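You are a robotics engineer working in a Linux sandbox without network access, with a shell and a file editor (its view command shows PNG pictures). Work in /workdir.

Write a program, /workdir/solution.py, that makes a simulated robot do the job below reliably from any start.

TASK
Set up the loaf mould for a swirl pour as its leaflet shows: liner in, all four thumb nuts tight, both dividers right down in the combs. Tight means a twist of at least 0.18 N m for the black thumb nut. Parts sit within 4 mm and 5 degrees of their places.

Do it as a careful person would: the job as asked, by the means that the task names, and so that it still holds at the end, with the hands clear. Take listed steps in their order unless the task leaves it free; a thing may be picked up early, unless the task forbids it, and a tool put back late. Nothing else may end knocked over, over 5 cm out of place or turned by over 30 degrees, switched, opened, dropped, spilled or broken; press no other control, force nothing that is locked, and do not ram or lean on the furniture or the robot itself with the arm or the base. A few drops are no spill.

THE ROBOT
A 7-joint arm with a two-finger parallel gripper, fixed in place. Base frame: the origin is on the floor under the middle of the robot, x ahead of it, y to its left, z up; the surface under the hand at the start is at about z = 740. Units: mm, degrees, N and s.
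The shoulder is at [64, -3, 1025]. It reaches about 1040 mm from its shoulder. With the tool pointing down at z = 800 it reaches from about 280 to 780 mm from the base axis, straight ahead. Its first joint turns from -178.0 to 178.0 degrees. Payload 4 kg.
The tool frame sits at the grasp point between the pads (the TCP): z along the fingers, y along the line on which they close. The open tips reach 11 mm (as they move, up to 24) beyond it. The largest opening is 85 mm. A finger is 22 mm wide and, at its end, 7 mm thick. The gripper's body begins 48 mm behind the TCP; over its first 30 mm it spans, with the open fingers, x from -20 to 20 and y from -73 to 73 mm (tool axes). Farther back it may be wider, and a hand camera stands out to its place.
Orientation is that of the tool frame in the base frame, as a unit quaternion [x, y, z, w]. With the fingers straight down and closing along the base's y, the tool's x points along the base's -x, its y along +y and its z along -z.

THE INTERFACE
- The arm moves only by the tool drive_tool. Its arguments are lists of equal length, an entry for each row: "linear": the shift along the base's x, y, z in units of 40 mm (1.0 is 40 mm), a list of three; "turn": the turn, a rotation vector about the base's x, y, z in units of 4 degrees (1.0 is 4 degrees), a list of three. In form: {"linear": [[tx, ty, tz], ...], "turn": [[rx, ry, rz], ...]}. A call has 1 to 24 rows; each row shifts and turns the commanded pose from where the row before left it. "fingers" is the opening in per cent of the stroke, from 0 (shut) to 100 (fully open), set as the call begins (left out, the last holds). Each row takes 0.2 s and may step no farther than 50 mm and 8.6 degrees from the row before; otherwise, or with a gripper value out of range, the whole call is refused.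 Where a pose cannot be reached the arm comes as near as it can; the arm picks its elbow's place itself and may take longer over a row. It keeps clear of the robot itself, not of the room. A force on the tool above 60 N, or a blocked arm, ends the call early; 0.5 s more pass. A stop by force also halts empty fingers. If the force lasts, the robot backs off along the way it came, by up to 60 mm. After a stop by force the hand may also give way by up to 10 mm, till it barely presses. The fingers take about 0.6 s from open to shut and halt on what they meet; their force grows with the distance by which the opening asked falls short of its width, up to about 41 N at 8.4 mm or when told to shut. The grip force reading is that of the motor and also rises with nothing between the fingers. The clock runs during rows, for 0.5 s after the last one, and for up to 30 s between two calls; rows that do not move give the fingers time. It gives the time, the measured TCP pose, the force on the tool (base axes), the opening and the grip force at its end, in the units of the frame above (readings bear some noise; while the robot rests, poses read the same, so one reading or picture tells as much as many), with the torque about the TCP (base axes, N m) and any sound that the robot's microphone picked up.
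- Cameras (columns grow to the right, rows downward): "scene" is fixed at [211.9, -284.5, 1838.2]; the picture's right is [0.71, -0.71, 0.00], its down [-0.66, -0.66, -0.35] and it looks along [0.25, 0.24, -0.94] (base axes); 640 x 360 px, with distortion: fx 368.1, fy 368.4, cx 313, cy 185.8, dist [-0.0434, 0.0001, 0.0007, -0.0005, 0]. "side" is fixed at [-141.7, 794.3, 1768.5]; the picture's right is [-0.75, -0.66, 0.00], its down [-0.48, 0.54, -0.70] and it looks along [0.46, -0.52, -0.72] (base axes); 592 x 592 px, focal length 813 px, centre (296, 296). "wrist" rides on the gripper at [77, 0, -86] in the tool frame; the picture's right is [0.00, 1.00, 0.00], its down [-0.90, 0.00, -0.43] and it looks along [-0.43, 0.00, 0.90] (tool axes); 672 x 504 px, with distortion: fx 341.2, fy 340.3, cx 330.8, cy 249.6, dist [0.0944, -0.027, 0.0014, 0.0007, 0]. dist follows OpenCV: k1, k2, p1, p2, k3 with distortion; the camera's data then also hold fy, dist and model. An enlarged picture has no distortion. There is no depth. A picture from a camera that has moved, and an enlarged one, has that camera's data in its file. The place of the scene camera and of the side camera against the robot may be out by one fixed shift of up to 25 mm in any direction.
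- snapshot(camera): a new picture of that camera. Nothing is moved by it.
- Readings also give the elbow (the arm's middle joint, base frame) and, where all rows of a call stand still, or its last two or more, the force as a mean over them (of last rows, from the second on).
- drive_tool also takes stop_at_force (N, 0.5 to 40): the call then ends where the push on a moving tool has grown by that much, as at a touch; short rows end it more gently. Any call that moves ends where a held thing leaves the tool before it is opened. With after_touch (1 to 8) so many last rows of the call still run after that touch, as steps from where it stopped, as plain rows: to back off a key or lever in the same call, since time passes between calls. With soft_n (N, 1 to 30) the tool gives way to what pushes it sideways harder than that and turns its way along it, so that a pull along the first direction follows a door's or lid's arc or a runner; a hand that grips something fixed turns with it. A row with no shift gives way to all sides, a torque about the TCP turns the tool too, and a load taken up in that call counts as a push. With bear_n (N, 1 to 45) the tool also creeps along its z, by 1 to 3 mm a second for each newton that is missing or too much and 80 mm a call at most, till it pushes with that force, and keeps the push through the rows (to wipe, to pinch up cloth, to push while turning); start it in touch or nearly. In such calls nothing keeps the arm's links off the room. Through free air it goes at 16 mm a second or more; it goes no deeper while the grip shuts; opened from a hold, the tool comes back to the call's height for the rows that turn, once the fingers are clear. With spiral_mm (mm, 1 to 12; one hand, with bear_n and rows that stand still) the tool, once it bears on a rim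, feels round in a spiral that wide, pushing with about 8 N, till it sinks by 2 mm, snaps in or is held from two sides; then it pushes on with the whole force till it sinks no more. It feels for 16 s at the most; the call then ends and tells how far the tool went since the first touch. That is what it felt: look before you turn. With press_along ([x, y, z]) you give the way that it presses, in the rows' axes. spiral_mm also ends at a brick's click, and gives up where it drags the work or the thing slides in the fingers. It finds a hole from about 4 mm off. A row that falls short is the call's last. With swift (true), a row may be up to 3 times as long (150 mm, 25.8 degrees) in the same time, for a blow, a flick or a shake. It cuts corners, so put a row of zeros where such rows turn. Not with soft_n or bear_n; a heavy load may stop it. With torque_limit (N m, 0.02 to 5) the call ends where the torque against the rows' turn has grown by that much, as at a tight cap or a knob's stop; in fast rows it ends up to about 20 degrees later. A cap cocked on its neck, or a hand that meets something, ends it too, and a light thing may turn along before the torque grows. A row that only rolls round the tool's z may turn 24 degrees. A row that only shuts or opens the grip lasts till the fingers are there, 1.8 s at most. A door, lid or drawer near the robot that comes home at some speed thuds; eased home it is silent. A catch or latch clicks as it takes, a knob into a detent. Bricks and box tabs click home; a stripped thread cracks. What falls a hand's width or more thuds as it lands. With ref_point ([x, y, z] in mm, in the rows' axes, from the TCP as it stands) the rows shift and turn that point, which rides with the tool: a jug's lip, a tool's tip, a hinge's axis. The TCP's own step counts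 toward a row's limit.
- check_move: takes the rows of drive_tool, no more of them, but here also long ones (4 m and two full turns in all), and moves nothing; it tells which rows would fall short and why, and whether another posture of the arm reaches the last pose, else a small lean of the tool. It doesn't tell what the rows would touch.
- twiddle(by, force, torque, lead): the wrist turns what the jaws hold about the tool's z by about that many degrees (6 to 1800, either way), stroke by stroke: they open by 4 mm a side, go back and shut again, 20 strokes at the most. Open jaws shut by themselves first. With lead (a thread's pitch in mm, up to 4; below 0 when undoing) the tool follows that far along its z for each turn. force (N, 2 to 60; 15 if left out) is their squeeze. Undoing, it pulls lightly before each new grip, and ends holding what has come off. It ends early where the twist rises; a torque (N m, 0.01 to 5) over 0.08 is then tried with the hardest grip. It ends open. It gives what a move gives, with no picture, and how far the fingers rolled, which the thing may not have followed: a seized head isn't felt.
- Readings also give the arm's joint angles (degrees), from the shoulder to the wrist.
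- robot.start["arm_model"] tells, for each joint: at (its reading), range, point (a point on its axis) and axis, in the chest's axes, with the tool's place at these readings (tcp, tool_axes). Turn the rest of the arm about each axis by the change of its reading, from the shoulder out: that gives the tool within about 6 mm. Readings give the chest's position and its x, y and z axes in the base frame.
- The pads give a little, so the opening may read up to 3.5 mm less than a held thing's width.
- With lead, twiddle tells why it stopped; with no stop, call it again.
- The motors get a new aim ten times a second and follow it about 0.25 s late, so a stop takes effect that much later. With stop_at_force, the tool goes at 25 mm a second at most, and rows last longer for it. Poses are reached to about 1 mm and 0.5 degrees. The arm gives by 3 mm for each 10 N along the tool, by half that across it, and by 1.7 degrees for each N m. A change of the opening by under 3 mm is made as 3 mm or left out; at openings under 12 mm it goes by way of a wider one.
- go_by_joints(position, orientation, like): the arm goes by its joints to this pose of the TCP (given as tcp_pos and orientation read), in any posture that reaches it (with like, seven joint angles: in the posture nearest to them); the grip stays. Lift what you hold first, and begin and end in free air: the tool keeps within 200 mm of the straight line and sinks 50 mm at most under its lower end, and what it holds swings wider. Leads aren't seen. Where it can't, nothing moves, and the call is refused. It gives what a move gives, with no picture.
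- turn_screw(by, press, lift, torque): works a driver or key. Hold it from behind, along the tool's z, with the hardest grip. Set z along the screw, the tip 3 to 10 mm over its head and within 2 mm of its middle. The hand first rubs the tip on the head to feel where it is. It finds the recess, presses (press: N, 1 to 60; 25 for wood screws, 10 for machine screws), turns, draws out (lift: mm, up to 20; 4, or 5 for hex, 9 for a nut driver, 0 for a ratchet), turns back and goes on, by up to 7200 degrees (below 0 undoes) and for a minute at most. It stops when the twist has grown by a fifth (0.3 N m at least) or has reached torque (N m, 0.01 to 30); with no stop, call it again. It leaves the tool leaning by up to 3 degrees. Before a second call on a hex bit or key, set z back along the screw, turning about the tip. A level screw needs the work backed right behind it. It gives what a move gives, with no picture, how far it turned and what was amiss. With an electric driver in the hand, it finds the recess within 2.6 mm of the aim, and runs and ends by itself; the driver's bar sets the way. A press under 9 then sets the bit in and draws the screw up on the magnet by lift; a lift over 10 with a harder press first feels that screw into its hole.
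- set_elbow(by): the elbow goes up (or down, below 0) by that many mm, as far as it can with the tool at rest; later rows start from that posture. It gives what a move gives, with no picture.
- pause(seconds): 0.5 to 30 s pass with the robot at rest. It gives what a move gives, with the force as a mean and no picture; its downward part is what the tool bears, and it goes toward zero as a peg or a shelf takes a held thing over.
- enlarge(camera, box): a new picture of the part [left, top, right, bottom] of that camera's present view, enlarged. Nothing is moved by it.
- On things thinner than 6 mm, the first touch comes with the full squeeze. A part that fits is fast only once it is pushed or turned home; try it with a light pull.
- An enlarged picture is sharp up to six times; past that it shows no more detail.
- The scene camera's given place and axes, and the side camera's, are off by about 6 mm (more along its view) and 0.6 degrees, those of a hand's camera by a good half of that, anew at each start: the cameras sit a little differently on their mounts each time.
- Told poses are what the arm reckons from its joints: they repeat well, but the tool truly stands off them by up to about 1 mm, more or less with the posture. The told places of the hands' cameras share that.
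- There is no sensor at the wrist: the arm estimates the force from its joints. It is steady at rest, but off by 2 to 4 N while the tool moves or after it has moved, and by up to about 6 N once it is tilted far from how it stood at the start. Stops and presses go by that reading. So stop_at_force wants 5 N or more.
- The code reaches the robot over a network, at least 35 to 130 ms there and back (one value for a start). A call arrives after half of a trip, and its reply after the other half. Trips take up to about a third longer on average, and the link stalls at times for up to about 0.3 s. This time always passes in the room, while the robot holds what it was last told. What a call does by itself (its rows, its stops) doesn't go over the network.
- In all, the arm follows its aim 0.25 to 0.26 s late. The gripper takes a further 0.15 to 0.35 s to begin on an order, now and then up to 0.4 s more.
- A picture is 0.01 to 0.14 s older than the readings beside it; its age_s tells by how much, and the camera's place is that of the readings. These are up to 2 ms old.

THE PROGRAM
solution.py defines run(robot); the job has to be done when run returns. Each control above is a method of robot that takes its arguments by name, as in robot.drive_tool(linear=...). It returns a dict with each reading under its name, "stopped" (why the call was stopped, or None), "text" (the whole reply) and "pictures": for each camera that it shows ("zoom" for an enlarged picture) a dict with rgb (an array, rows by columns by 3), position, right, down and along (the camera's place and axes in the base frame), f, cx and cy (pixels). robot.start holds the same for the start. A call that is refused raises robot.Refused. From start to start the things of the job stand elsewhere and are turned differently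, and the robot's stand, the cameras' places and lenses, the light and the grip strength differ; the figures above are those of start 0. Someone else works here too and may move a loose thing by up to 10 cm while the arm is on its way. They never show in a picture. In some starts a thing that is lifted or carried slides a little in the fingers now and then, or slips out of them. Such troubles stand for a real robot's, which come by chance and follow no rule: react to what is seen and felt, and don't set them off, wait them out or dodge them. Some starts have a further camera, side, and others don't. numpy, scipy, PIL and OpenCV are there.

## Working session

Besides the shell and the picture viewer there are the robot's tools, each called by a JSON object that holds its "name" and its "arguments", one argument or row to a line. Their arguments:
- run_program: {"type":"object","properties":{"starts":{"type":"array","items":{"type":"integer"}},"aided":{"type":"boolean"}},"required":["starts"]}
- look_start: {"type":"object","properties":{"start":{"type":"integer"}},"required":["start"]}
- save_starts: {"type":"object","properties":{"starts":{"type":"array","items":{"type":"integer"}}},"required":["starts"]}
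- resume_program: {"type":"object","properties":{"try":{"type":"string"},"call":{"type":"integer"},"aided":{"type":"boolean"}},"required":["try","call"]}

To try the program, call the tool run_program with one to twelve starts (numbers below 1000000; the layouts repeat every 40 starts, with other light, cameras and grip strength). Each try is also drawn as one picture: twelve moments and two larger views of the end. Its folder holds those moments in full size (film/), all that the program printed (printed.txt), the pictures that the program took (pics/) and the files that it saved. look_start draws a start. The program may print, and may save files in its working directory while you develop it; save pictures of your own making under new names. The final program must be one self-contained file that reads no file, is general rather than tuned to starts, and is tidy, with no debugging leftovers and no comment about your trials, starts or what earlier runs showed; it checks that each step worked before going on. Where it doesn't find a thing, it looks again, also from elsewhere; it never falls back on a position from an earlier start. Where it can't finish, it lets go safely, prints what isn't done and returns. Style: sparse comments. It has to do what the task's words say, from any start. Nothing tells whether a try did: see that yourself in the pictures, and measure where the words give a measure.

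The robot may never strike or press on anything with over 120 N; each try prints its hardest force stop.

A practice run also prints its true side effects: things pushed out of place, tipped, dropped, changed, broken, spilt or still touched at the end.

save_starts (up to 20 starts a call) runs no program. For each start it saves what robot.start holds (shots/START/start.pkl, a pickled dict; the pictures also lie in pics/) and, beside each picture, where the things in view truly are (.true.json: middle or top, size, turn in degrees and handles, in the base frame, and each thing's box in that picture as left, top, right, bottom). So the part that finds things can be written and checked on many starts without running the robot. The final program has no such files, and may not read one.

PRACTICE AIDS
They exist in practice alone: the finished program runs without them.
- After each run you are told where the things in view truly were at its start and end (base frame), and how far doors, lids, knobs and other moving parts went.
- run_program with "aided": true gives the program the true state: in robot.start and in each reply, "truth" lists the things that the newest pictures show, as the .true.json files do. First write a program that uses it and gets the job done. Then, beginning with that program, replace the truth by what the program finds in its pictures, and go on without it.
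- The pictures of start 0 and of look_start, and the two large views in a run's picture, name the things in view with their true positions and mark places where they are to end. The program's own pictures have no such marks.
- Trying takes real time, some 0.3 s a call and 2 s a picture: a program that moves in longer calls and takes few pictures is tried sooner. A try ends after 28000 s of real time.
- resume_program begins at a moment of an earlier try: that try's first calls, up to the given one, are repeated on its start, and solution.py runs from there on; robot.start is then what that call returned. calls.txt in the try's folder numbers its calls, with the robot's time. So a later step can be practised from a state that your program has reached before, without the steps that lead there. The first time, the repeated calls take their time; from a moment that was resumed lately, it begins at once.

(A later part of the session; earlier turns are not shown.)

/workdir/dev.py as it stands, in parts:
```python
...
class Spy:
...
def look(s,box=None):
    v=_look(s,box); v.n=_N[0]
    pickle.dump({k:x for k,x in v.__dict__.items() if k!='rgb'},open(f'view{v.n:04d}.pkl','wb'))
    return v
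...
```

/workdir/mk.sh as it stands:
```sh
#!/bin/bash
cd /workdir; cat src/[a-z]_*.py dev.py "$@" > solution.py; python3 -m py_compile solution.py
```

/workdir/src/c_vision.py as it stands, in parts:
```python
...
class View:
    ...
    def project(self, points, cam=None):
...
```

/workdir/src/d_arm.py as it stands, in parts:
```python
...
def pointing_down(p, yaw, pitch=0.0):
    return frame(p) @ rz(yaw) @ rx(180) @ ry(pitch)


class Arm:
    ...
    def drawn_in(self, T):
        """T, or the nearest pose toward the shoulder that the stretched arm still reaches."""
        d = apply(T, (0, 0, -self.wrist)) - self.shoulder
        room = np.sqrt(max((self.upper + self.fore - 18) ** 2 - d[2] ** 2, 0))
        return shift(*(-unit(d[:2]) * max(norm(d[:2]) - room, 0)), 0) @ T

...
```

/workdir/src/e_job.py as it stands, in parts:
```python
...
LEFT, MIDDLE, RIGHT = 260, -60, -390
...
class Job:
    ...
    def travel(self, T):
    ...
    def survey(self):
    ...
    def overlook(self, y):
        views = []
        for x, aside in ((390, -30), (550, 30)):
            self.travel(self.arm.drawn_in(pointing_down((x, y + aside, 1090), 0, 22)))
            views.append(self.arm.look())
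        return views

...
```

View /workdir/v/m1.png

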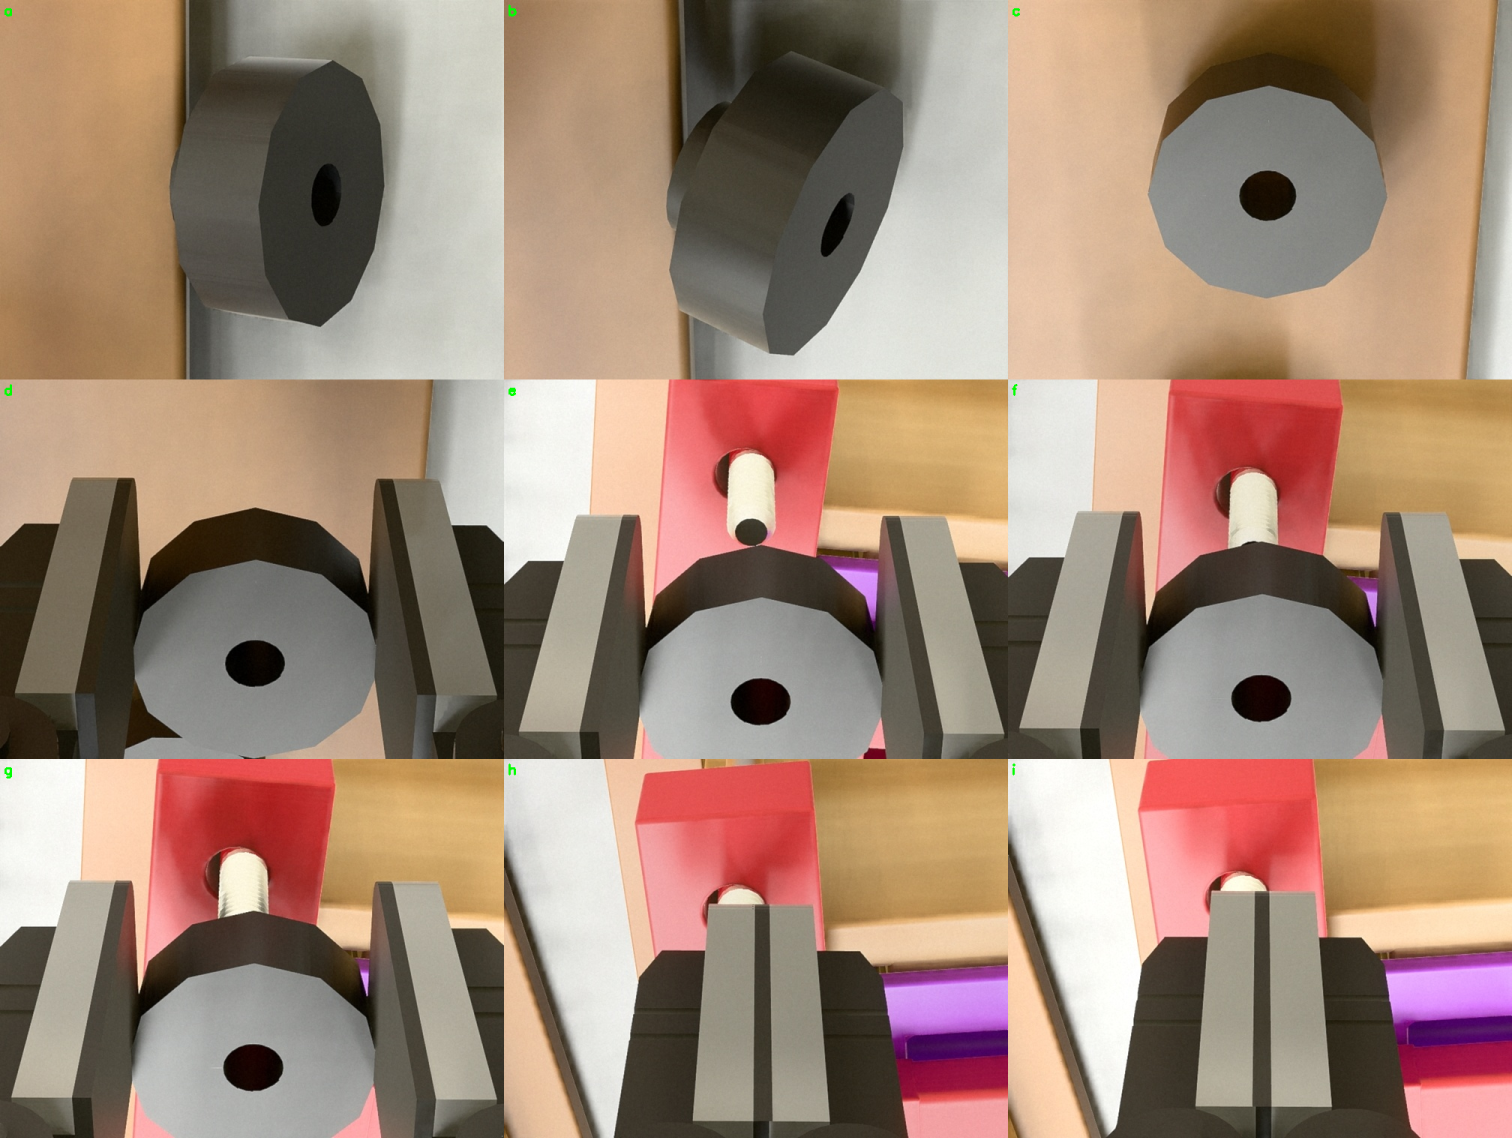

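```bash
cd /workdir; cat > e10.py <<'E'
def run(robot):
    robot=Spy(robot); j=Job(robot); a=j.arm; D={}
    T=list(robot.truth)
    j.survey(); D['base']=j.base; D['over']=[v.__dict__ for v in j.overlook(RIGHT)]; D['near']=[]
    T+=list(robot.truth); N={tuple(t['centre']):t for t in T if 'nut' in t['name']}; D['truth']=list(N.values()); D['all']=T
    for n in N:
        n=np.array(n); az=np.degrees(np.arctan2(n[1],n[0]-60))
        j.travel(a.drawn_in(pointing_down(n+(0,0,85),az,15)))
        v=a.look(); c=v.project(n); r=55; z=a.look([c[0]-r*4/3,c[1]-r,c[0]+r*4/3,c[1]+r]); D['near'].append((v.__dict__,z.__dict__))
    pickle.dump(D,open('nuts.pkl','wb'))
E
./mk.sh e10.py
```

```text
(no output)
```

{"name": "run_program", "arguments": {
  "starts": [21,16,29,27],
  "aided": true
}}

```text
start 21: the program ran to its end; ended at 81 s after 51 calls; force stops 0; side effects: none; picture: runs/021_start21/film.png
truly, at the start (base frame, mm): grooved mould base middle [457.0, -34.0, 798.0], turned -87.0 degrees; purple mould liner middle [461.0, -278.0, 787.0], turned -87.0 degrees; long mould wall middle [515.0, 402.0, 789.0], turned -7.0 degrees; short mould wall middle [427.0, 218.0, 785.0], turned -97.0 degrees; red comb clamp middle [384.0, -379.0, 758.0], turned -87.0 degrees; swirl divider middle [503.0, 307.0, 801.0], turned -7.0 degrees; long mould wall middle [509.0, 352.0, 789.0], turned -7.0 degrees; short mould wall middle [556.0, 203.0, 785.0], turned -97.0 degrees; red comb clamp middle [549.0, -371.0, 758.0], turned -87.0 degrees; swirl divider middle [498.0, 262.0, 801.0], turned -7.0 degrees; black thumb nut middle [383.0, -513.0, 747.0], turned 29.0 degrees; black thumb nut middle [443.0, -477.0, 758.0], turned -158.0 degrees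; black thumb nut middle [509.0, -437.0, 758.0], turned -87.0 degrees; black thumb nut middle [591.0, -493.0, 753.0], turned 1.0 degrees; slotted parts board middle [503.0, 305.0, 753.0], turned -97.0 degrees; loaf mould leaflet middle [791.0, 190.0, 873.0], turned -90.0 degrees
truly, at the end (base frame, mm): grooved mould base middle [457.0, -34.0, 798.0], turned -87.0 degrees; purple mould liner middle [461.0, -278.0, 787.0], turned -87.0 degrees; long mould wall middle [515.0, 402.0, 789.0], turned -7.0 degrees; short mould wall middle [427.0, 218.0, 785.0], turned -97.0 degrees; red comb clamp middle [384.0, -379.0, 758.0], turned -87.0 degrees; swirl divider middle [503.0, 307.0, 801.0], turned -7.0 degrees; long mould wall middle [509.0, 352.0, 789.0], turned -7.0 degrees; short mould wall middle [556.0, 203.0, 785.0], turned -97.0 degrees; red comb clamp middle [549.0, -371.0, 758.0], turned -87.0 degrees; swirl divider middle [498.0, 262.0, 801.0], turned -7.0 degrees; black thumb nut middle [383.0, -513.0, 747.0], turned 29.0 degrees; black thumb nut middle [443.0, -477.0, 758.0], turned -158.0 degrees; black thumb nut middle [509.0, -437.0, 758.0], turned -87.0 degrees; black thumb nut middle [591.0, -493.0, 753.0], turned 1.0 degrees; fittings board middle [465.0, -353.0, 745.0], turned -87.0 degrees; carton leaflet middle [791.0, -250.0, 873.0], turned -90.0 degrees

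start 16: the program ran to its end; ended at 82 s after 51 calls; force stops 0; side effects: none; picture: runs/021_start16/film.png
truly, at the start (base frame, mm): grooved mould base middle [470.0, -135.0, 798.0], turned -94.0 degrees; purple mould liner middle [445.0, -379.0, 787.0], turned -87.0 degrees; long mould wall middle [495.0, 289.0, 789.0], turned 5.0 degrees; short mould wall middle [448.0, 91.0, 785.0], turned -85.0 degrees; red comb clamp middle [368.0, -481.0, 758.0], turned -87.0 degrees; swirl divider middle [504.0, 193.0, 801.0], turned 5.0 degrees; long mould wall middle [500.0, 239.0, 789.0], turned 5.0 degrees; short mould wall middle [577.0, 103.0, 785.0], turned -85.0 degrees; red comb clamp middle [563.0, -468.0, 758.0], turned 99.0 degrees; swirl divider middle [508.0, 148.0, 801.0], turned 5.0 degrees; black thumb nut middle [347.0, -597.0, 753.0], turned -1.0 degrees; black thumb nut middle [422.0, -577.0, 758.0], turned -49.0 degrees; black thumb nut middle [518.0, -585.0, 750.0], turned 66.0 degrees; black thumb nut middle [565.0, -582.0, 750.0], turned -8.0 degrees; slotted parts board middle [504.0, 191.0, 753.0], turned -85.0 degrees
truly, at the end (base frame, mm): grooved mould base middle [470.0, -135.0, 798.0], turned -94.0 degrees; purple mould liner middle [445.0, -379.0, 787.0], turned -87.0 degrees; long mould wall middle [495.0, 289.0, 789.0], turned 5.0 degrees; short mould wall middle [448.0, 91.0, 785.0], turned -85.0 degrees; red comb clamp middle [368.0, -481.0, 758.0], turned -87.0 degrees; swirl divider middle [504.0, 193.0, 801.0], turned 5.0 degrees; long mould wall middle [500.0, 239.0, 789.0], turned 5.0 degrees; short mould wall middle [577.0, 103.0, 785.0], turned -85.0 degrees; red comb clamp middle [563.0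, -468.0, 758.0], turned 99.0 degrees; swirl divider middle [508.0, 148.0, 801.0], turned 5.0 degrees; black thumb nut middle [347.0, -597.0, 753.0], turned -1.0 degrees; black thumb nut middle [422.0, -577.0, 758.0], turned -49.0 degrees; black thumb nut middle [518.0, -585.0, 750.0], turned 66.0 degrees; black thumb nut middle [565.0, -582.0, 750.0], turned -8.0 degrees; fittings board middle [450.0, -454.0, 745.0], turned -87.0 degrees; carton leaflet middle [791.0, -350.0, 873.0], turned -90.0 degrees

start 29: the program ran to its end; ended at 77 s after 53 calls; force stops 0; side effects: none; picture: runs/021_start29/film.png
truly, at the start (base frame, mm): grooved mould base middle [554.0, -81.0, 798.0], turned -90.0 degrees; purple mould liner middle [549.0, -326.0, 787.0], turned -93.0 degrees; long mould wall middle [565.0, 353.0, 789.0], turned -7.0 degrees; short mould wall middle [477.0, 169.0, 785.0], turned -97.0 degrees; red comb clamp middle [462.0, -419.0, 758.0], turned -93.0 degrees; swirl divider middle [553.0, 258.0, 801.0], turned -7.0 degrees; long mould wall middle [559.0, 304.0, 789.0], turned -7.0 degrees; short mould wall middle [606.0, 154.0, 785.0], turned -97.0 degrees; red comb clamp middle [628.0, -427.0, 758.0], turned -93.0 degrees; swirl divider middle [548.0, 213.0, 801.0], turned -7.0 degrees; black thumb nut middle [402.0, -517.0, 758.0], turned -71.0 degrees; black thumb nut middle [551.0, -535.0, 752.0], turned 53.0 degrees; black thumb nut middle [609.0, -507.0, 758.0], turned -174.0 degrees; black thumb nut middle [686.0, -503.0, 758.0], turned 143.0 degrees; slotted parts board middle [553.0, 256.0, 753.0], turned -97.0 degrees
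truly, at the end (base frame, mm): grooved mould base middle [554.0, -81.0, 798.0], turned -90.0 degrees; purple mould liner middle [549.0, -326.0, 787.0], turned -93.0 degrees; long mould wall middle [565.0, 353.0, 789.0], turned -7.0 degrees; short mould wall middle [477.0, 169.0, 785.0], turned -97.0 degrees; red comb clamp middle [462.0, -419.0, 758.0], turned -93.0 degrees; swirl divider middle [553.0, 258.0, 801.0], turned -7.0 degrees; long mould wall middle [559.0, 304.0, 789.0], turned -7.0 degrees; short mould wall middle [606.0, 154.0, 785.0], turned -97.0 degrees; red comb clamp middle [628.0, -427.0, 758.0], turned -93.0 degrees; swirl divider middle [548.0, 213.0, 801.0], turned -7.0 degrees; black thumb nut middle [402.0, -517.0, 758.0], turned -71.0 degrees; black thumb nut middle [551.0, -535.0, 752.0], turned 53.0 degrees; black thumb nut middle [609.0, -507.0, 758.0], turned -174.0 degrees; black thumb nut middle [686.0, -503.0, 758.0], turned 143.0 degrees; fittings board middle [546.0, -401.0, 745.0], turned -93.0 degrees; carton leaflet middle [891.0, -300.0, 873.0], turned -90.0 degrees

start 27: the program ran to its end; ended at 79 s after 51 calls; force stops 0; side effects: none; picture: runs/021_start27/film.png
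truly, at the start (base frame, mm): grooved mould base middle [528.0, -78.0, 798.0], turned -92.0 degrees; purple mould liner middle [546.0, -326.0, 787.0], turned -87.0 degrees; long mould wall middle [555.0, 362.0, 789.0], turned 0.0 degrees; short mould wall middle [489.0, 169.0, 785.0], turned -90.0 degrees; red comb clamp middle [469.0, -428.0, 758.0], turned -87.0 degrees; swirl divider middle [554.0, 265.0, 801.0], turned 0.0 degrees; long mould wall middle [555.0, 312.0, 789.0], turned 0.0 degrees; short mould wall middle [619.0, 168.0, 785.0], turned -90.0 degrees; red comb clamp middle [662.0, -407.0, 758.0], turned -96.0 degrees; swirl divider middle [554.0, 220.0, 801.0], turned 0.0 degrees; black thumb nut middle [439.0, -513.0, 758.0], turned -10.0 degrees; black thumb nut middle [521.0, -499.0, 758.0], turned 3.0 degrees; black thumb nut middle [607.0, -521.0, 758.0], turned -140.0 degrees; black thumb nut middle [696.0, -509.0, 758.0], turned -111.0 degrees
truly, at the end (base frame, mm): grooved mould base middle [528.0, -78.0, 798.0], turned -92.0 degrees; purple mould liner middle [546.0, -326.0, 787.0], turned -87.0 degrees; long mould wall middle [555.0, 362.0, 789.0], turned 0.0 degrees; short mould wall middle [489.0, 169.0, 785.0], turned -90.0 degrees; red comb clamp middle [469.0, -428.0, 758.0], turned -87.0 degrees; swirl divider middle [554.0, 265.0, 801.0], turned 0.0 degrees; long mould wall middle [555.0, 312.0, 789.0], turned 0.0 degrees; short mould wall middle [619.0, 168.0, 785.0], turned -90.0 degrees; red comb clamp middle [662.0, -407.0, 758.0], turned -96.0 degrees; swirl divider middle [554.0, 220.0, 801.0], turned 0.0 degrees; black thumb nut middle [439.0, -513.0, 758.0], turned -10.0 degrees; black thumb nut middle [521.0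, -499.0, 758.0], turned 3.0 degrees; black thumb nut middle [607.0, -521.0, 758.0], turned -140.0 degrees; black thumb nut middle [696.0, -509.0, 758.0], turned -111.0 degrees; fittings board middle [551.0, -401.0, 745.0], turned -87.0 degrees; carton leaflet middle [891.0, -300.0, 873.0], turned -90.0 degrees
```

```bash
cd /workdir && ls && wc -l src/* && cat src/a_geom.py src/b_shapes.py
```

```text
__pycache__
cal.py
dev.py
e1.py
e10.py
e2.py
e3.py
e4.py
e5.py
e6.py
e7.py
e8.py
e9.py
geo1.py
ld.py
lg.sh
mk.sh
mont.py
pics
plot.py
resume.pkl
runs
shots
solution.py
src
start0
t1.py
tru.py
v
vt.py
xlib.py
   80 src/a_geom.py
   88 src/b_shapes.py
  192 src/c_vision.py
  104 src/d_arm.py
  205 src/e_job.py
  669 total
import cv2
import numpy as np
from scipy.ndimage import gaussian_filter1d
from scipy.optimize import least_squares
from scipy.spatial.transform import Rotation


# ---------------------------------------------------------------- frames (mm, degrees)

def frame(p=(0, 0, 0), turn=(0, 0, 0)):
    T = np.eye(4)
    T[:3, :3] = cv2.Rodrigues(np.radians(np.asarray(turn, float)))[0]
    T[:3, 3] = p
    return T


def shift(x, y, z):
    return frame((x, y, z))


def rx(a):
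    return frame(turn=(a, 0, 0))


def ry(a):
    return frame(turn=(0, a, 0))


def rz(a):
    return frame(turn=(0, 0, a))


def inv(T):
    out = np.eye(4)
    out[:3, :3] = T[:3, :3].T
    out[:3, 3] = -T[:3, :3].T @ T[:3, 3]
    return out


def apply(T, points):
    return np.asarray(points, float) @ T[:3, :3].T + T[:3, 3]


def turn_of(T):
    return np.degrees(Rotation.from_matrix(T[:3, :3]).as_rotvec())


def yaw_of(T):
    return np.degrees(np.arctan2(T[1, 0] - T[0, 1], T[0, 0] + T[1, 1]))


def tilt_of(T):
    return np.degrees(np.arccos(np.clip(T[2, 2], -1, 1)))


def wrap(a):
    return (a + 180) % 360 - 180


def norm(v):
    return np.linalg.norm(v, axis=-1)


def unit(v):
    return v / np.maximum(norm(v), 1e-9)[..., None]


def at(T, p):
    out = T.copy()
    out[:3, 3] = p
    return out


def level(T, z):
    return shift(*T[:2, 3], z) @ rz(yaw_of(T))


def box(x, y, z):
    return np.sort(np.array([x, y, z], float), axis=1).T


# ---------------------------------------------------------------- the parts
# A part's frame lies in the middle of its top face, x along its length, z up.

def rectangle(x0, x1, y0, y1):
    return [(x0, y0), (x1, y0), (x1, y1), (x0, y1)]


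def ring(radius, sides=12, x=0.0):
    angles = np.arange(sides) * 2 * np.pi / sides
    return [(x + radius * np.cos(a), radius * np.sin(a)) for a in angles]


class Shape:
    """Outlines run with the part on their left; it outshines its surroundings in one of its colour mixes."""

    def __init__(self, name, mixes, outlines, boxes, size, bevel=0.0, levels=(0,)):
        self.name, self.mixes, self.outlines, self.size = name, np.float32(mixes), outlines, size
        self.boxes, self.bevel = np.array(boxes), bevel
        points, along, edge = [], [], []
        for corners in [np.c_[np.array(o, float), np.full(len(o), z)] for o in outlines for z in levels]:
            for a, b in zip(corners, np.roll(corners, -1, 0)):
                count = max(1, int(1.8 * np.sqrt(norm(b - a))))
                number = edge[-1] + 1 if edge else 0
                for k in range(count):
                    points.append(a + (b - a) * (k + 1) / (count + 1))
                    along.append(unit(b - a))
                    edge.append(number)
        self.points, self.along, self.edge = np.array(points), np.array(along), np.array(edge)
        self.out = np.cross(self.along, (0, 0, 1))
        self.points -= bevel * (self.out + np.where(self.points[:, 2:] < 0, (0, 0, -1), (0, 0, 1)))

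    def with_foot(self):
        """The same upright slab with its lower edges too, against any background."""
        return Shape(self.name, ANY, self.outlines, self.boxes, self.size, self.bevel, (0, -self.size[2]))


ANY = [(0.7, 0.7, 0.7), (-0.7, -0.7, -0.7), (1.5, 0, -1.5), (-1.5, 0, 1.5)]
PINE = [(2, 0, -1), (0, 0.8, 0.8)]
TABLE_Z = 740.0
BOARD = 11.0
WALL_Y, DADO_X, WALL_TOP = 39.5, 123.65, 69.0
ROD_X, ROD_Y, ROD_TOP = 135.0, 58.0, 97.0
RODS = [(sx * ROD_X, sy * ROD_Y) for sx in (-1, 1) for sy in (-1, 1)]

BASE = Shape('base', [(2, 0, -1)],
             [rectangle(-165, 165, -75, 75), rectangle(-145.8, 145.8, 33, 46)[::-1],
              rectangle(-145.8, 145.8, -46, -33)[::-1]],
             [box((-165, 165), (-75, 75), (-20, 0))]
             + [box((x - 4, x + 4), (y - 4, y + 4), (0, ROD_TOP)) for x, y in RODS],
             (330, 150, 20))
LONG = Shape('long wall', PINE,
             [[(-145, -6), (145, -6), (145, 6), (130.3, 6), (130.3, 2), (117, 2), (117, 6),
               (-117, 6), (-117, 2), (-130.3, 2), (-130.3, 6), (-145, 6)]],
             [box((-145, 145), (-6, 2), (-77, 0)), box((-117, 117), (2, 6), (-77, 0)),
              box((130.3, 145), (2, 6), (-77, 0)), box((-145, -130.3), (2, 6), (-77, 0))],
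             (290, 12, 77), 0.2)
SHORT = Shape('short wall', PINE, [rectangle(-37, 37, -6, 6)],
              [box((-37, 37), (-6, 6), (-69, 0))], (74, 12, 69), 0.3)
LINER = Shape('liner', [(0.5, -0.5, 1.3)],
              [rectangle(-122.5, 122.5, -38.5, 38.5), rectangle(-113.3, 113.3, -29.3, 29.3)[::-1]],
              [box((-122.5, 122.5), (-38.5, 38.5), (-3, 0)), box((-116.5, 116.5), (-32.5, 32.5), (-73, 0))],
              (245, 77, 73))
COMB = Shape('comb', [(2, -1, -1)],
             [[(72, 11), (-72, 11), (-72, -11), (-26, -11), (-26, -40), (-11.9, -40), (-11.9, -22.5),
               (-8.1, -22.5), (-8.1, -40), (8.1, -40), (8.1, -22.5), (11.9, -22.5), (11.9, -40),
               (26, -40), (26, -11), (72, -11)], ring(4, x=-ROD_Y)[::-1], ring(4, x=ROD_Y)[::-1]],
             [box((-72, 72), (-11, 11), (-14, 0)), box((-26, 26), (-40, -11), (-8, 0))],
             (144, 51, 14))
DIVIDER = Shape('divider', [(0.3, 0.5, 0.7)], [rectangle(-111.5, 111.5, -1.5, 1.5)],
                [box((-111.5, 111.5), (-1.5, 1.5), (-100, 0))], (223, 3, 100))
NUT = Shape('nut', [(-0.8, -0.6, -0.1)], [ring(14)], [box((-14, 14), (-14, 14), (-15, 0))], (28, 28, 15))


def tip_reach(gap):
    return 24.2 - 0.94 * (57.15 - np.sqrt(57.15 ** 2 - (gap / 2 - 5) ** 2))


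def hand_boxes(gap):
    h, tip = gap / 2, tip_reach(gap)
    boxes = [box((-20, 20), (-45, 45), (-80, -48)), box((-38, 38), (-45, 45), (-150, -72))]
    for s in (-1, 1):
        boxes += [box((-11, 11), (s * h, s * (h + 7.5)), (tip - 40, tip)),
                  box((-11, 11), (s * h, s * (h + 14)), (tip - 45, tip - 18)),
                  box((-14, 14), (s * h, s * (h + 30)), (tip - 65, tip - 38)),
                  box((-20, 20), (s * min(h + 4, 14), s * (h + 22)), (-75, tip - 46))]
    return np.array(boxes)
```

```bash
cd /workdir && cat src/c_vision.py
```

```text
# ---------------------------------------------------------------- seeing

MOUNT = shift(76.85, 0, -86.35) @ ry(-25.51) @ rz(90)
ROUNDING = 0.5


def told_pose(picture):
    T = frame(picture['position'])
    axes = np.c_[picture['right'], picture['down'], picture['along']]
    T[:3, :3] = Rotation.from_matrix(axes).as_matrix()
    return T


def hidden(points, eye, solids):
    """Which points lie behind any of the solids (pose, boxes, margin) as seen from the eye."""
    out = np.zeros(len(points), bool)
    for T, boxes, margin in solids:
        origin = apply(inv(T), eye)
        ray = (apply(inv(T), points) - origin)[:, None]
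        ray = np.where(abs(ray) < 1e-9, 1e-9, ray)
        a, b = (boxes[:, 0] - margin - origin) / ray, (boxes[:, 1] + margin - origin) / ray
        enter, leave = np.minimum(a, b).max(2), np.maximum(a, b).min(2)
        out |= ((enter < leave) & (enter < 1) & (leave > 0)).any(1)
    return out


class View:
    """A picture of the hand camera; `mend` is the camera's true pose against its told one."""

    def __init__(self, picture, gap, mend):
        self.rgb = np.asarray(picture['rgb'])
        self.told = told_pose(picture)
        self.hand = self.told @ inv(MOUNT)
        self.cam = self.told @ mend
        self.f = np.array([picture['f'], picture.get('fy', picture['f'])])
        self.centre = np.array([picture['cx'], picture['cy']]) - 0.5
        self.dist = np.asarray(picture.get('dist', np.zeros(5)), float)
        self.gap = gap

    def colours(self, pixels):
        flat = pixels.reshape(len(pixels), -1, 2).astype(np.float32)
        rgb = cv2.remap(self.rgb.astype(np.float32), flat, None, cv2.INTER_LINEAR, borderMode=cv2.BORDER_REPLICATE)
        return rgb.reshape(*pixels.shape[:-1], 3)

    def project(self, points, cam=None):
        q = apply(inv(self.cam if cam is None else cam), points)
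        z = np.maximum(q[..., 2], 1e-3)
        x, y = q[..., 0] / z, q[..., 1] / z
        k1, k2, p1, p2, k3 = self.dist
        r2 = np.minimum(x * x + y * y, 2)
        g = 1 + r2 * (k1 + r2 * (k2 + r2 * k3))
        return np.stack([x * g + 2 * p1 * x * y + p2 * (r2 + 2 * x * x),
                         y * g + p1 * (r2 + 2 * y * y) + 2 * p2 * x * y], -1) * self.f + self.centre

    def inside(self, pixels, border):
        return ((pixels >= border) & (pixels <= np.array(self.rgb.shape[1::-1]) - 1 - border)).all(-1)

    def hand_mask(self, margin=1.5):
        mask = np.zeros(self.rgb.shape[:2], np.uint8)
        for lo, hi in hand_boxes(self.gap):
            steps = np.linspace(lo - margin, hi + margin, 5).T
            points = apply(self.hand, np.stack(np.meshgrid(*steps), -1).reshape(-1, 3))
            ahead = apply(inv(self.cam), points)[:, 2] > 10
            if ahead.sum() > 2:
                cv2.fillConvexPoly(mask, cv2.convexHull(self.project(points[ahead]).astype(np.int32)), 1)
        return mask

    def edges(self, shape, T, width, solids):
        """Seeks the shape's outline within `width` px of where T puts it."""
        points = apply(T, shape.points)
        pixel = self.project(points)
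        tangent = unit(self.project(apply(T, shape.points + 0.3 * shape.along)) - pixel)
        normal = tangent[:, ::-1] * (1, -1)
        per_mm = ((self.project(apply(T, shape.points + 0.3 * shape.out)) - pixel) * normal).sum(1) / 0.3
        normal *= (np.where(per_mm < 0, -1, 1) * np.hypot(1, ROUNDING * per_mm))[:, None]
        blockers = solids + [(T, shape.boxes, -0.3 - shape.bevel), (self.hand, hand_boxes(self.gap), 1.5)]
        seen = self.inside(pixel, 4) & ~hidden(points, self.cam[:3, 3], blockers)
        steps = np.arange(-width - 2.5, width + 2.6, 0.25)
        grid = (pixel[:, None, None] + steps[:, None, None] * normal[:, None, None]
                + np.arange(-1.5, 2)[:, None] * tangent[:, None, None])
        profile = self.colours(grid).mean(2) @ shape.mixes.T
        fall = (-4 * gaussian_filter1d(profile, 2.5, axis=1, order=1)).max(2)
        peak = (fall >= np.roll(fall, 1, 1)) & (fall > np.roll(fall, -1, 1)) & (abs(steps) <= width) & (fall > 5)
        worth = np.where(peak, np.sqrt(np.clip(fall, 0, 40)) * np.exp(-0.5 * (steps / width) ** 2), 0)
        best, row = np.clip(worth.argmax(1), 1, len(steps) - 2), np.arange(len(points))
        a, b, c = (fall[row, best + k] for k in (-1, 0, 1))
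        offset = steps[best] + 0.125 * (a - c) / np.minimum(a - 2 * b + c, -1e-6)
        return seen, seen & peak.any(1), pixel + normal * offset[:, None], unit(normal) / norm(normal)[:, None]


def solve(misfit, x, mean, sigma, scale):
    """Robust Gauss-Newton steps on pixel misfits under a Gaussian prior."""
    for _ in range(4):
        r = misfit(x)
        J = np.stack([(misfit(x + 0.01 * e) - r) / 0.01 for e in np.eye(len(x))], 1)
        weight = 1 / (1 + (r / scale) ** 2) ** 2 / max(scale, 0.5) ** 2
        H = J.T @ (J * weight[:, None]) + np.diag(1 / sigma ** 2)
        x = x - np.linalg.solve(H, J.T @ (weight * r) + (x - mean) / sigma ** 2)
    return x, np.sqrt(np.diag(np.linalg.inv(H)))


class Fit:
    """Pose T of a rigid group of (shape, relative pose), fitted to its edges in some views."""

    def __init__(self, group, T, views, sigma, solids=(), widths=(6, 3, 2, 1.5)):
        sigma, x = np.array(sigma, float), np.zeros(6)
        for width in widths:
            now, self.marks, seen, met = T @ frame(x[:3], x[3:]), [], [], []
            for i, (shape, rel) in enumerate(group):
                others = list(solids) + [(now @ r, s.boxes, -0.2) for k, (s, r) in enumerate(group) if k != i]
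                for view in views:
                    visible, found, pixel, normal = view.edges(shape, now @ rel, width, others)
                    self.marks.append((view, apply(rel, shape.points[found]), pixel[found], normal[found]))
                    seen += list(shape.edge[visible] + 100 * i)
                    met += list(shape.edge[found] + 100 * i)

            def misfit(x):
                pose = T @ frame(x[:3], x[3:])
                return np.concatenate([((view.project(apply(pose, points)) - pixel) * normal).sum(1)
                                       for view, points, pixel, normal in self.marks])

            x, self.sigma = solve(misfit, x, np.zeros(6), sigma, width / 2.5)
        self.T = T @ frame(x[:3], x[3:])
        hit = np.array(met, int)[abs(misfit(x)) < 0.8]
        self.seen, self.share = len(seen), len(hit) / max(len(seen), 1)
        self.by_edge = np.mean([np.mean(hit == e) * len(hit) / seen.count(e) for e in set(seen)]) if len(hit) else 0.0


def flat_slopes(views, mix, z, centre, radius, cell):
    """Edge directions of the views, thrown onto the level plane at z and averaged."""
    steps = np.arange(-radius, radius, cell)
    grid = np.stack(np.meshgrid(centre[0] + steps, centre[1] + steps, [z]), -1)[:, :, 0]
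    total, count = np.zeros(grid.shape[:2] + (2,), np.float32), np.zeros(grid.shape[:2], np.float32)
    for view in views:
        pixel = view.project(grid).astype(np.float32)
        flat = cv2.GaussianBlur(view.colours(pixel) @ mix, (0, 0), 0.9)
        valid = cv2.erode(cv2.remap(1 - view.hand_mask(), pixel, None, cv2.INTER_NEAREST), np.ones((5, 5)))
        slope = np.stack(np.gradient(flat)[::-1], -1)
        total += slope / (norm(slope) + 8)[..., None] * valid[..., None]
        count += valid
    return total / np.maximum(count, 1)[..., None], grid


def search(shape, views, z, centre, radius, yaws, count=4, cell=1.5):
    """The best few level poses of the shape with its top at z, as (score, pose)."""
    half = int(norm(shape.points).max() / cell) + 2
    slopes, grid = flat_slopes(views, shape.mixes[0], z, centre, radius + half * cell, cell)
    size = len(slopes) - 2 * half
    along_x, along_y = slopes[..., 0].copy(), slopes[..., 1].copy()
    best, best_yaw = np.full((size, size), -1.0), np.zeros((size, size))
    for yaw in yaws:
        cells = np.rint(apply(rz(yaw), shape.points)[:, :2] / cell).astype(int) + half
        outward = apply(rz(yaw), shape.out)
        score = np.zeros((size, size), np.float32)
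        for edge in range(shape.edge[-1] + 1):
            members = np.flatnonzero(shape.edge == edge)
            across = cv2.addWeighted(along_x, -outward[members[0], 0], along_y, -outward[members[0], 1], 0)
            for i, j in cells[members]:
                score += across[j:j + size, i:i + size]
        best_yaw[score > best] = yaw
        best = np.maximum(best, score)
    found = []
    for _ in range(count):
        j, i = np.unravel_index(best.argmax(), best.shape)
        pose = frame(grid[j + half, i + half]) @ rz(best_yaw[j, i])
        found.append((best[j, i] / len(shape.points), pose))
        local = apply(inv(pose), grid[half:half + size, half:half + size])
        best[(abs(local[..., 0]) < shape.size[0] * 0.6) & (abs(local[..., 1]) < max(shape.size[1] * 0.6, 12))] = -1
    return found


def calibrate(views, base):
    """The camera's mounting error and the base's pose, from views of the bare base."""
    x = np.zeros(12)
    sigma = np.array([20, 20, 20, 0.1, 0.1, 5, 4, 4, 5, 0.5, 0.5, 0.5])
    for width in (14, 8, 4, 2, 1.5):
        marks, seen = [], 0
        for view in views:
            view.cam = view.told @ frame(x[6:9], x[9:])
            visible, found, pixel, normal = view.edges(BASE, base @ frame(x[:3], x[3:6]), width, [])
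            marks.append((view, BASE.points[found], pixel[found], normal[found]))
            seen += visible.sum()

        def misfit(x):
            pose, mend = base @ frame(x[:3], x[3:6]), frame(x[6:9], x[9:])
            return np.concatenate([((view.project(apply(pose, points), view.told @ mend) - pixel) * normal).sum(1)
                                   for view, points, pixel, normal in marks])

        x, _ = solve(misfit, x, np.zeros(12), sigma, width / 2.5)
    return frame(x[6:9], x[9:]), base @ frame(x[:3], x[3:6]), (abs(misfit(x)) < 0.8).sum() / max(seen, 1)
```

```bash
cd /workdir && cat src/d_arm.py
```

```text
# ---------------------------------------------------------------- moving

class Trouble(Exception):
    pass


def pointing_down(p, yaw, pitch=0.0):
    return frame(p) @ rz(yaw) @ rx(180) @ ry(pitch)


class Arm:
    def __init__(self, robot):
        self.robot = robot
        model = robot.start['arm_model']
        joints = np.array(model['point'])
        self.shoulder = np.array(robot.start['chest position']) + (*joints[0, :2], joints[1, 2])
        self.upper, self.fore = norm(joints[3] - joints[1]), norm(joints[5] - joints[3])
        self.wrist = norm(model['tcp'] - joints[5])
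        self.mend, self.bias = np.eye(4), np.zeros(3)
        self.take(robot.start)

    def take(self, reply):
        self.reply, self.stopped, self.resting = reply, reply['stopped'], False
        self.pose = frame(reply['tcp_pos'] + self.bias)
        self.pose[:3, :3] = Rotation.from_quat(reply['orientation']).as_matrix()
        self.gap, self.force = reply['finger_gap'], np.array(reply['wrist_force'])

    def pause(self, seconds=0.5):
        self.take(self.robot.pause(seconds=seconds))
        self.resting = True

    def look(self, box=None):
        if not self.resting:
            self.pause()
        if box is None:
            picture = self.robot.snapshot(camera='wrist')['pictures']['wrist']
        else:
            picture = self.robot.enlarge(camera='wrist', box=[int(b) for b in box])['pictures']['zoom']
        view = View(picture, self.gap, self.mend)
        self.pose, self.bias = view.hand, view.hand[:3, 3] - self.reply['tcp_pos']
        return view

    def posture(self, T):
        """Joint angles with the elbow on top, or None out of reach."""
        d = apply(T, (0, 0, -self.wrist)) - self.shoulder
        length, a, b = norm(d), self.upper, self.fore
        if not abs(a - b) < length < a + b:
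            return None
        j1 = np.degrees(np.arctan2(d[1], d[0]))
        j2 = np.degrees(np.arccos(d[2] / length) - np.arccos((a * a + length ** 2 - b * b) / (2 * a * length)))
        j4 = np.degrees(np.arccos((length ** 2 - a * a - b * b) / (2 * a * b)))
        R = inv(rz(j1) @ ry(j2 + j4)) @ T
        j5, j7 = -np.degrees(np.arctan2(R[1, 2], R[0, 2])), 180 - np.degrees(np.arctan2(R[2, 1], -R[2, 0]))
        return np.array([j1, j2, 0, j4, j5, tilt_of(R), wrap(j7)])

    def reaches(self, T):
        j = self.posture(T)
        return j is not None and 24 < j[3] < 138 and abs(j[4]) < 100 and 14 < j[5] < 112 and abs(j[6]) < 168

    def drawn_in(self, T):
        """T, or the nearest pose toward the shoulder that the stretched arm still reaches."""
        d = apply(T, (0, 0, -self.wrist)) - self.shoulder
        room = np.sqrt(max((self.upper + self.fore - 18) ** 2 - d[2] ** 2, 0))
        return shift(*(-unit(d[:2]) * max(norm(d[:2]) - room, 0)), 0) @ T

    def heading(self, T):
        j = self.posture(self.drawn_in(T))
        return j[0] + j[4] * np.cos(np.radians(j[5])) + j[6]

    def rows(self, poses, **options):
        for first in range(0, len(poses), 24):
            steps = list(zip([self.pose] + poses[first:first + 23], poses[first:first + 24]))
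            self.take(self.robot.drive_tool(linear=[((b - a)[:3, 3] / 40).tolist() for a, b in steps],
                                            turn=[(turn_of(b @ inv(a)) / 4).tolist() for a, b in steps], **options))
            if self.stopped:
                return

    def line(self, a, b, step):
        spin = self.heading(b) - self.heading(a)
        rest = turn_of(rz(-spin) @ b @ inv(a))
        count = int(max(norm((b - a)[:3, 3]) / step, (abs(spin) + norm(rest)) / 8)) + 1
        return [at(rz(spin * u) @ frame(turn=rest * u) @ a, (a + (b - a) * u)[:3, 3])
                for u in np.arange(1, count + 1) / count]

    def go(self, *waypoints, step=40.0, **options):
        poses = [self.pose]
        for T in waypoints:
            poses += self.line(poses[-1], T, step)
        self.rows(poses[1:], **options)

    def swing(self, T):
        """A free move by the joints, which also brings the elbow back on top."""
        try:
            self.take(self.robot.go_by_joints(position=T[:3, 3].tolist(), like=self.posture(T).tolist(),
                                              orientation=Rotation.from_matrix(T[:3, :3]).as_quat().tolist()))
        except self.robot.Refused as e:
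            log('REFUSED', e)
            self.go(T)

    def open_to(self, gap):
        self.take(self.robot.drive_tool(linear=[[0, 0, 0]], turn=[[0, 0, 0]],
                                        fingers=float(np.clip(gap / 0.85, 0, 100))))
```

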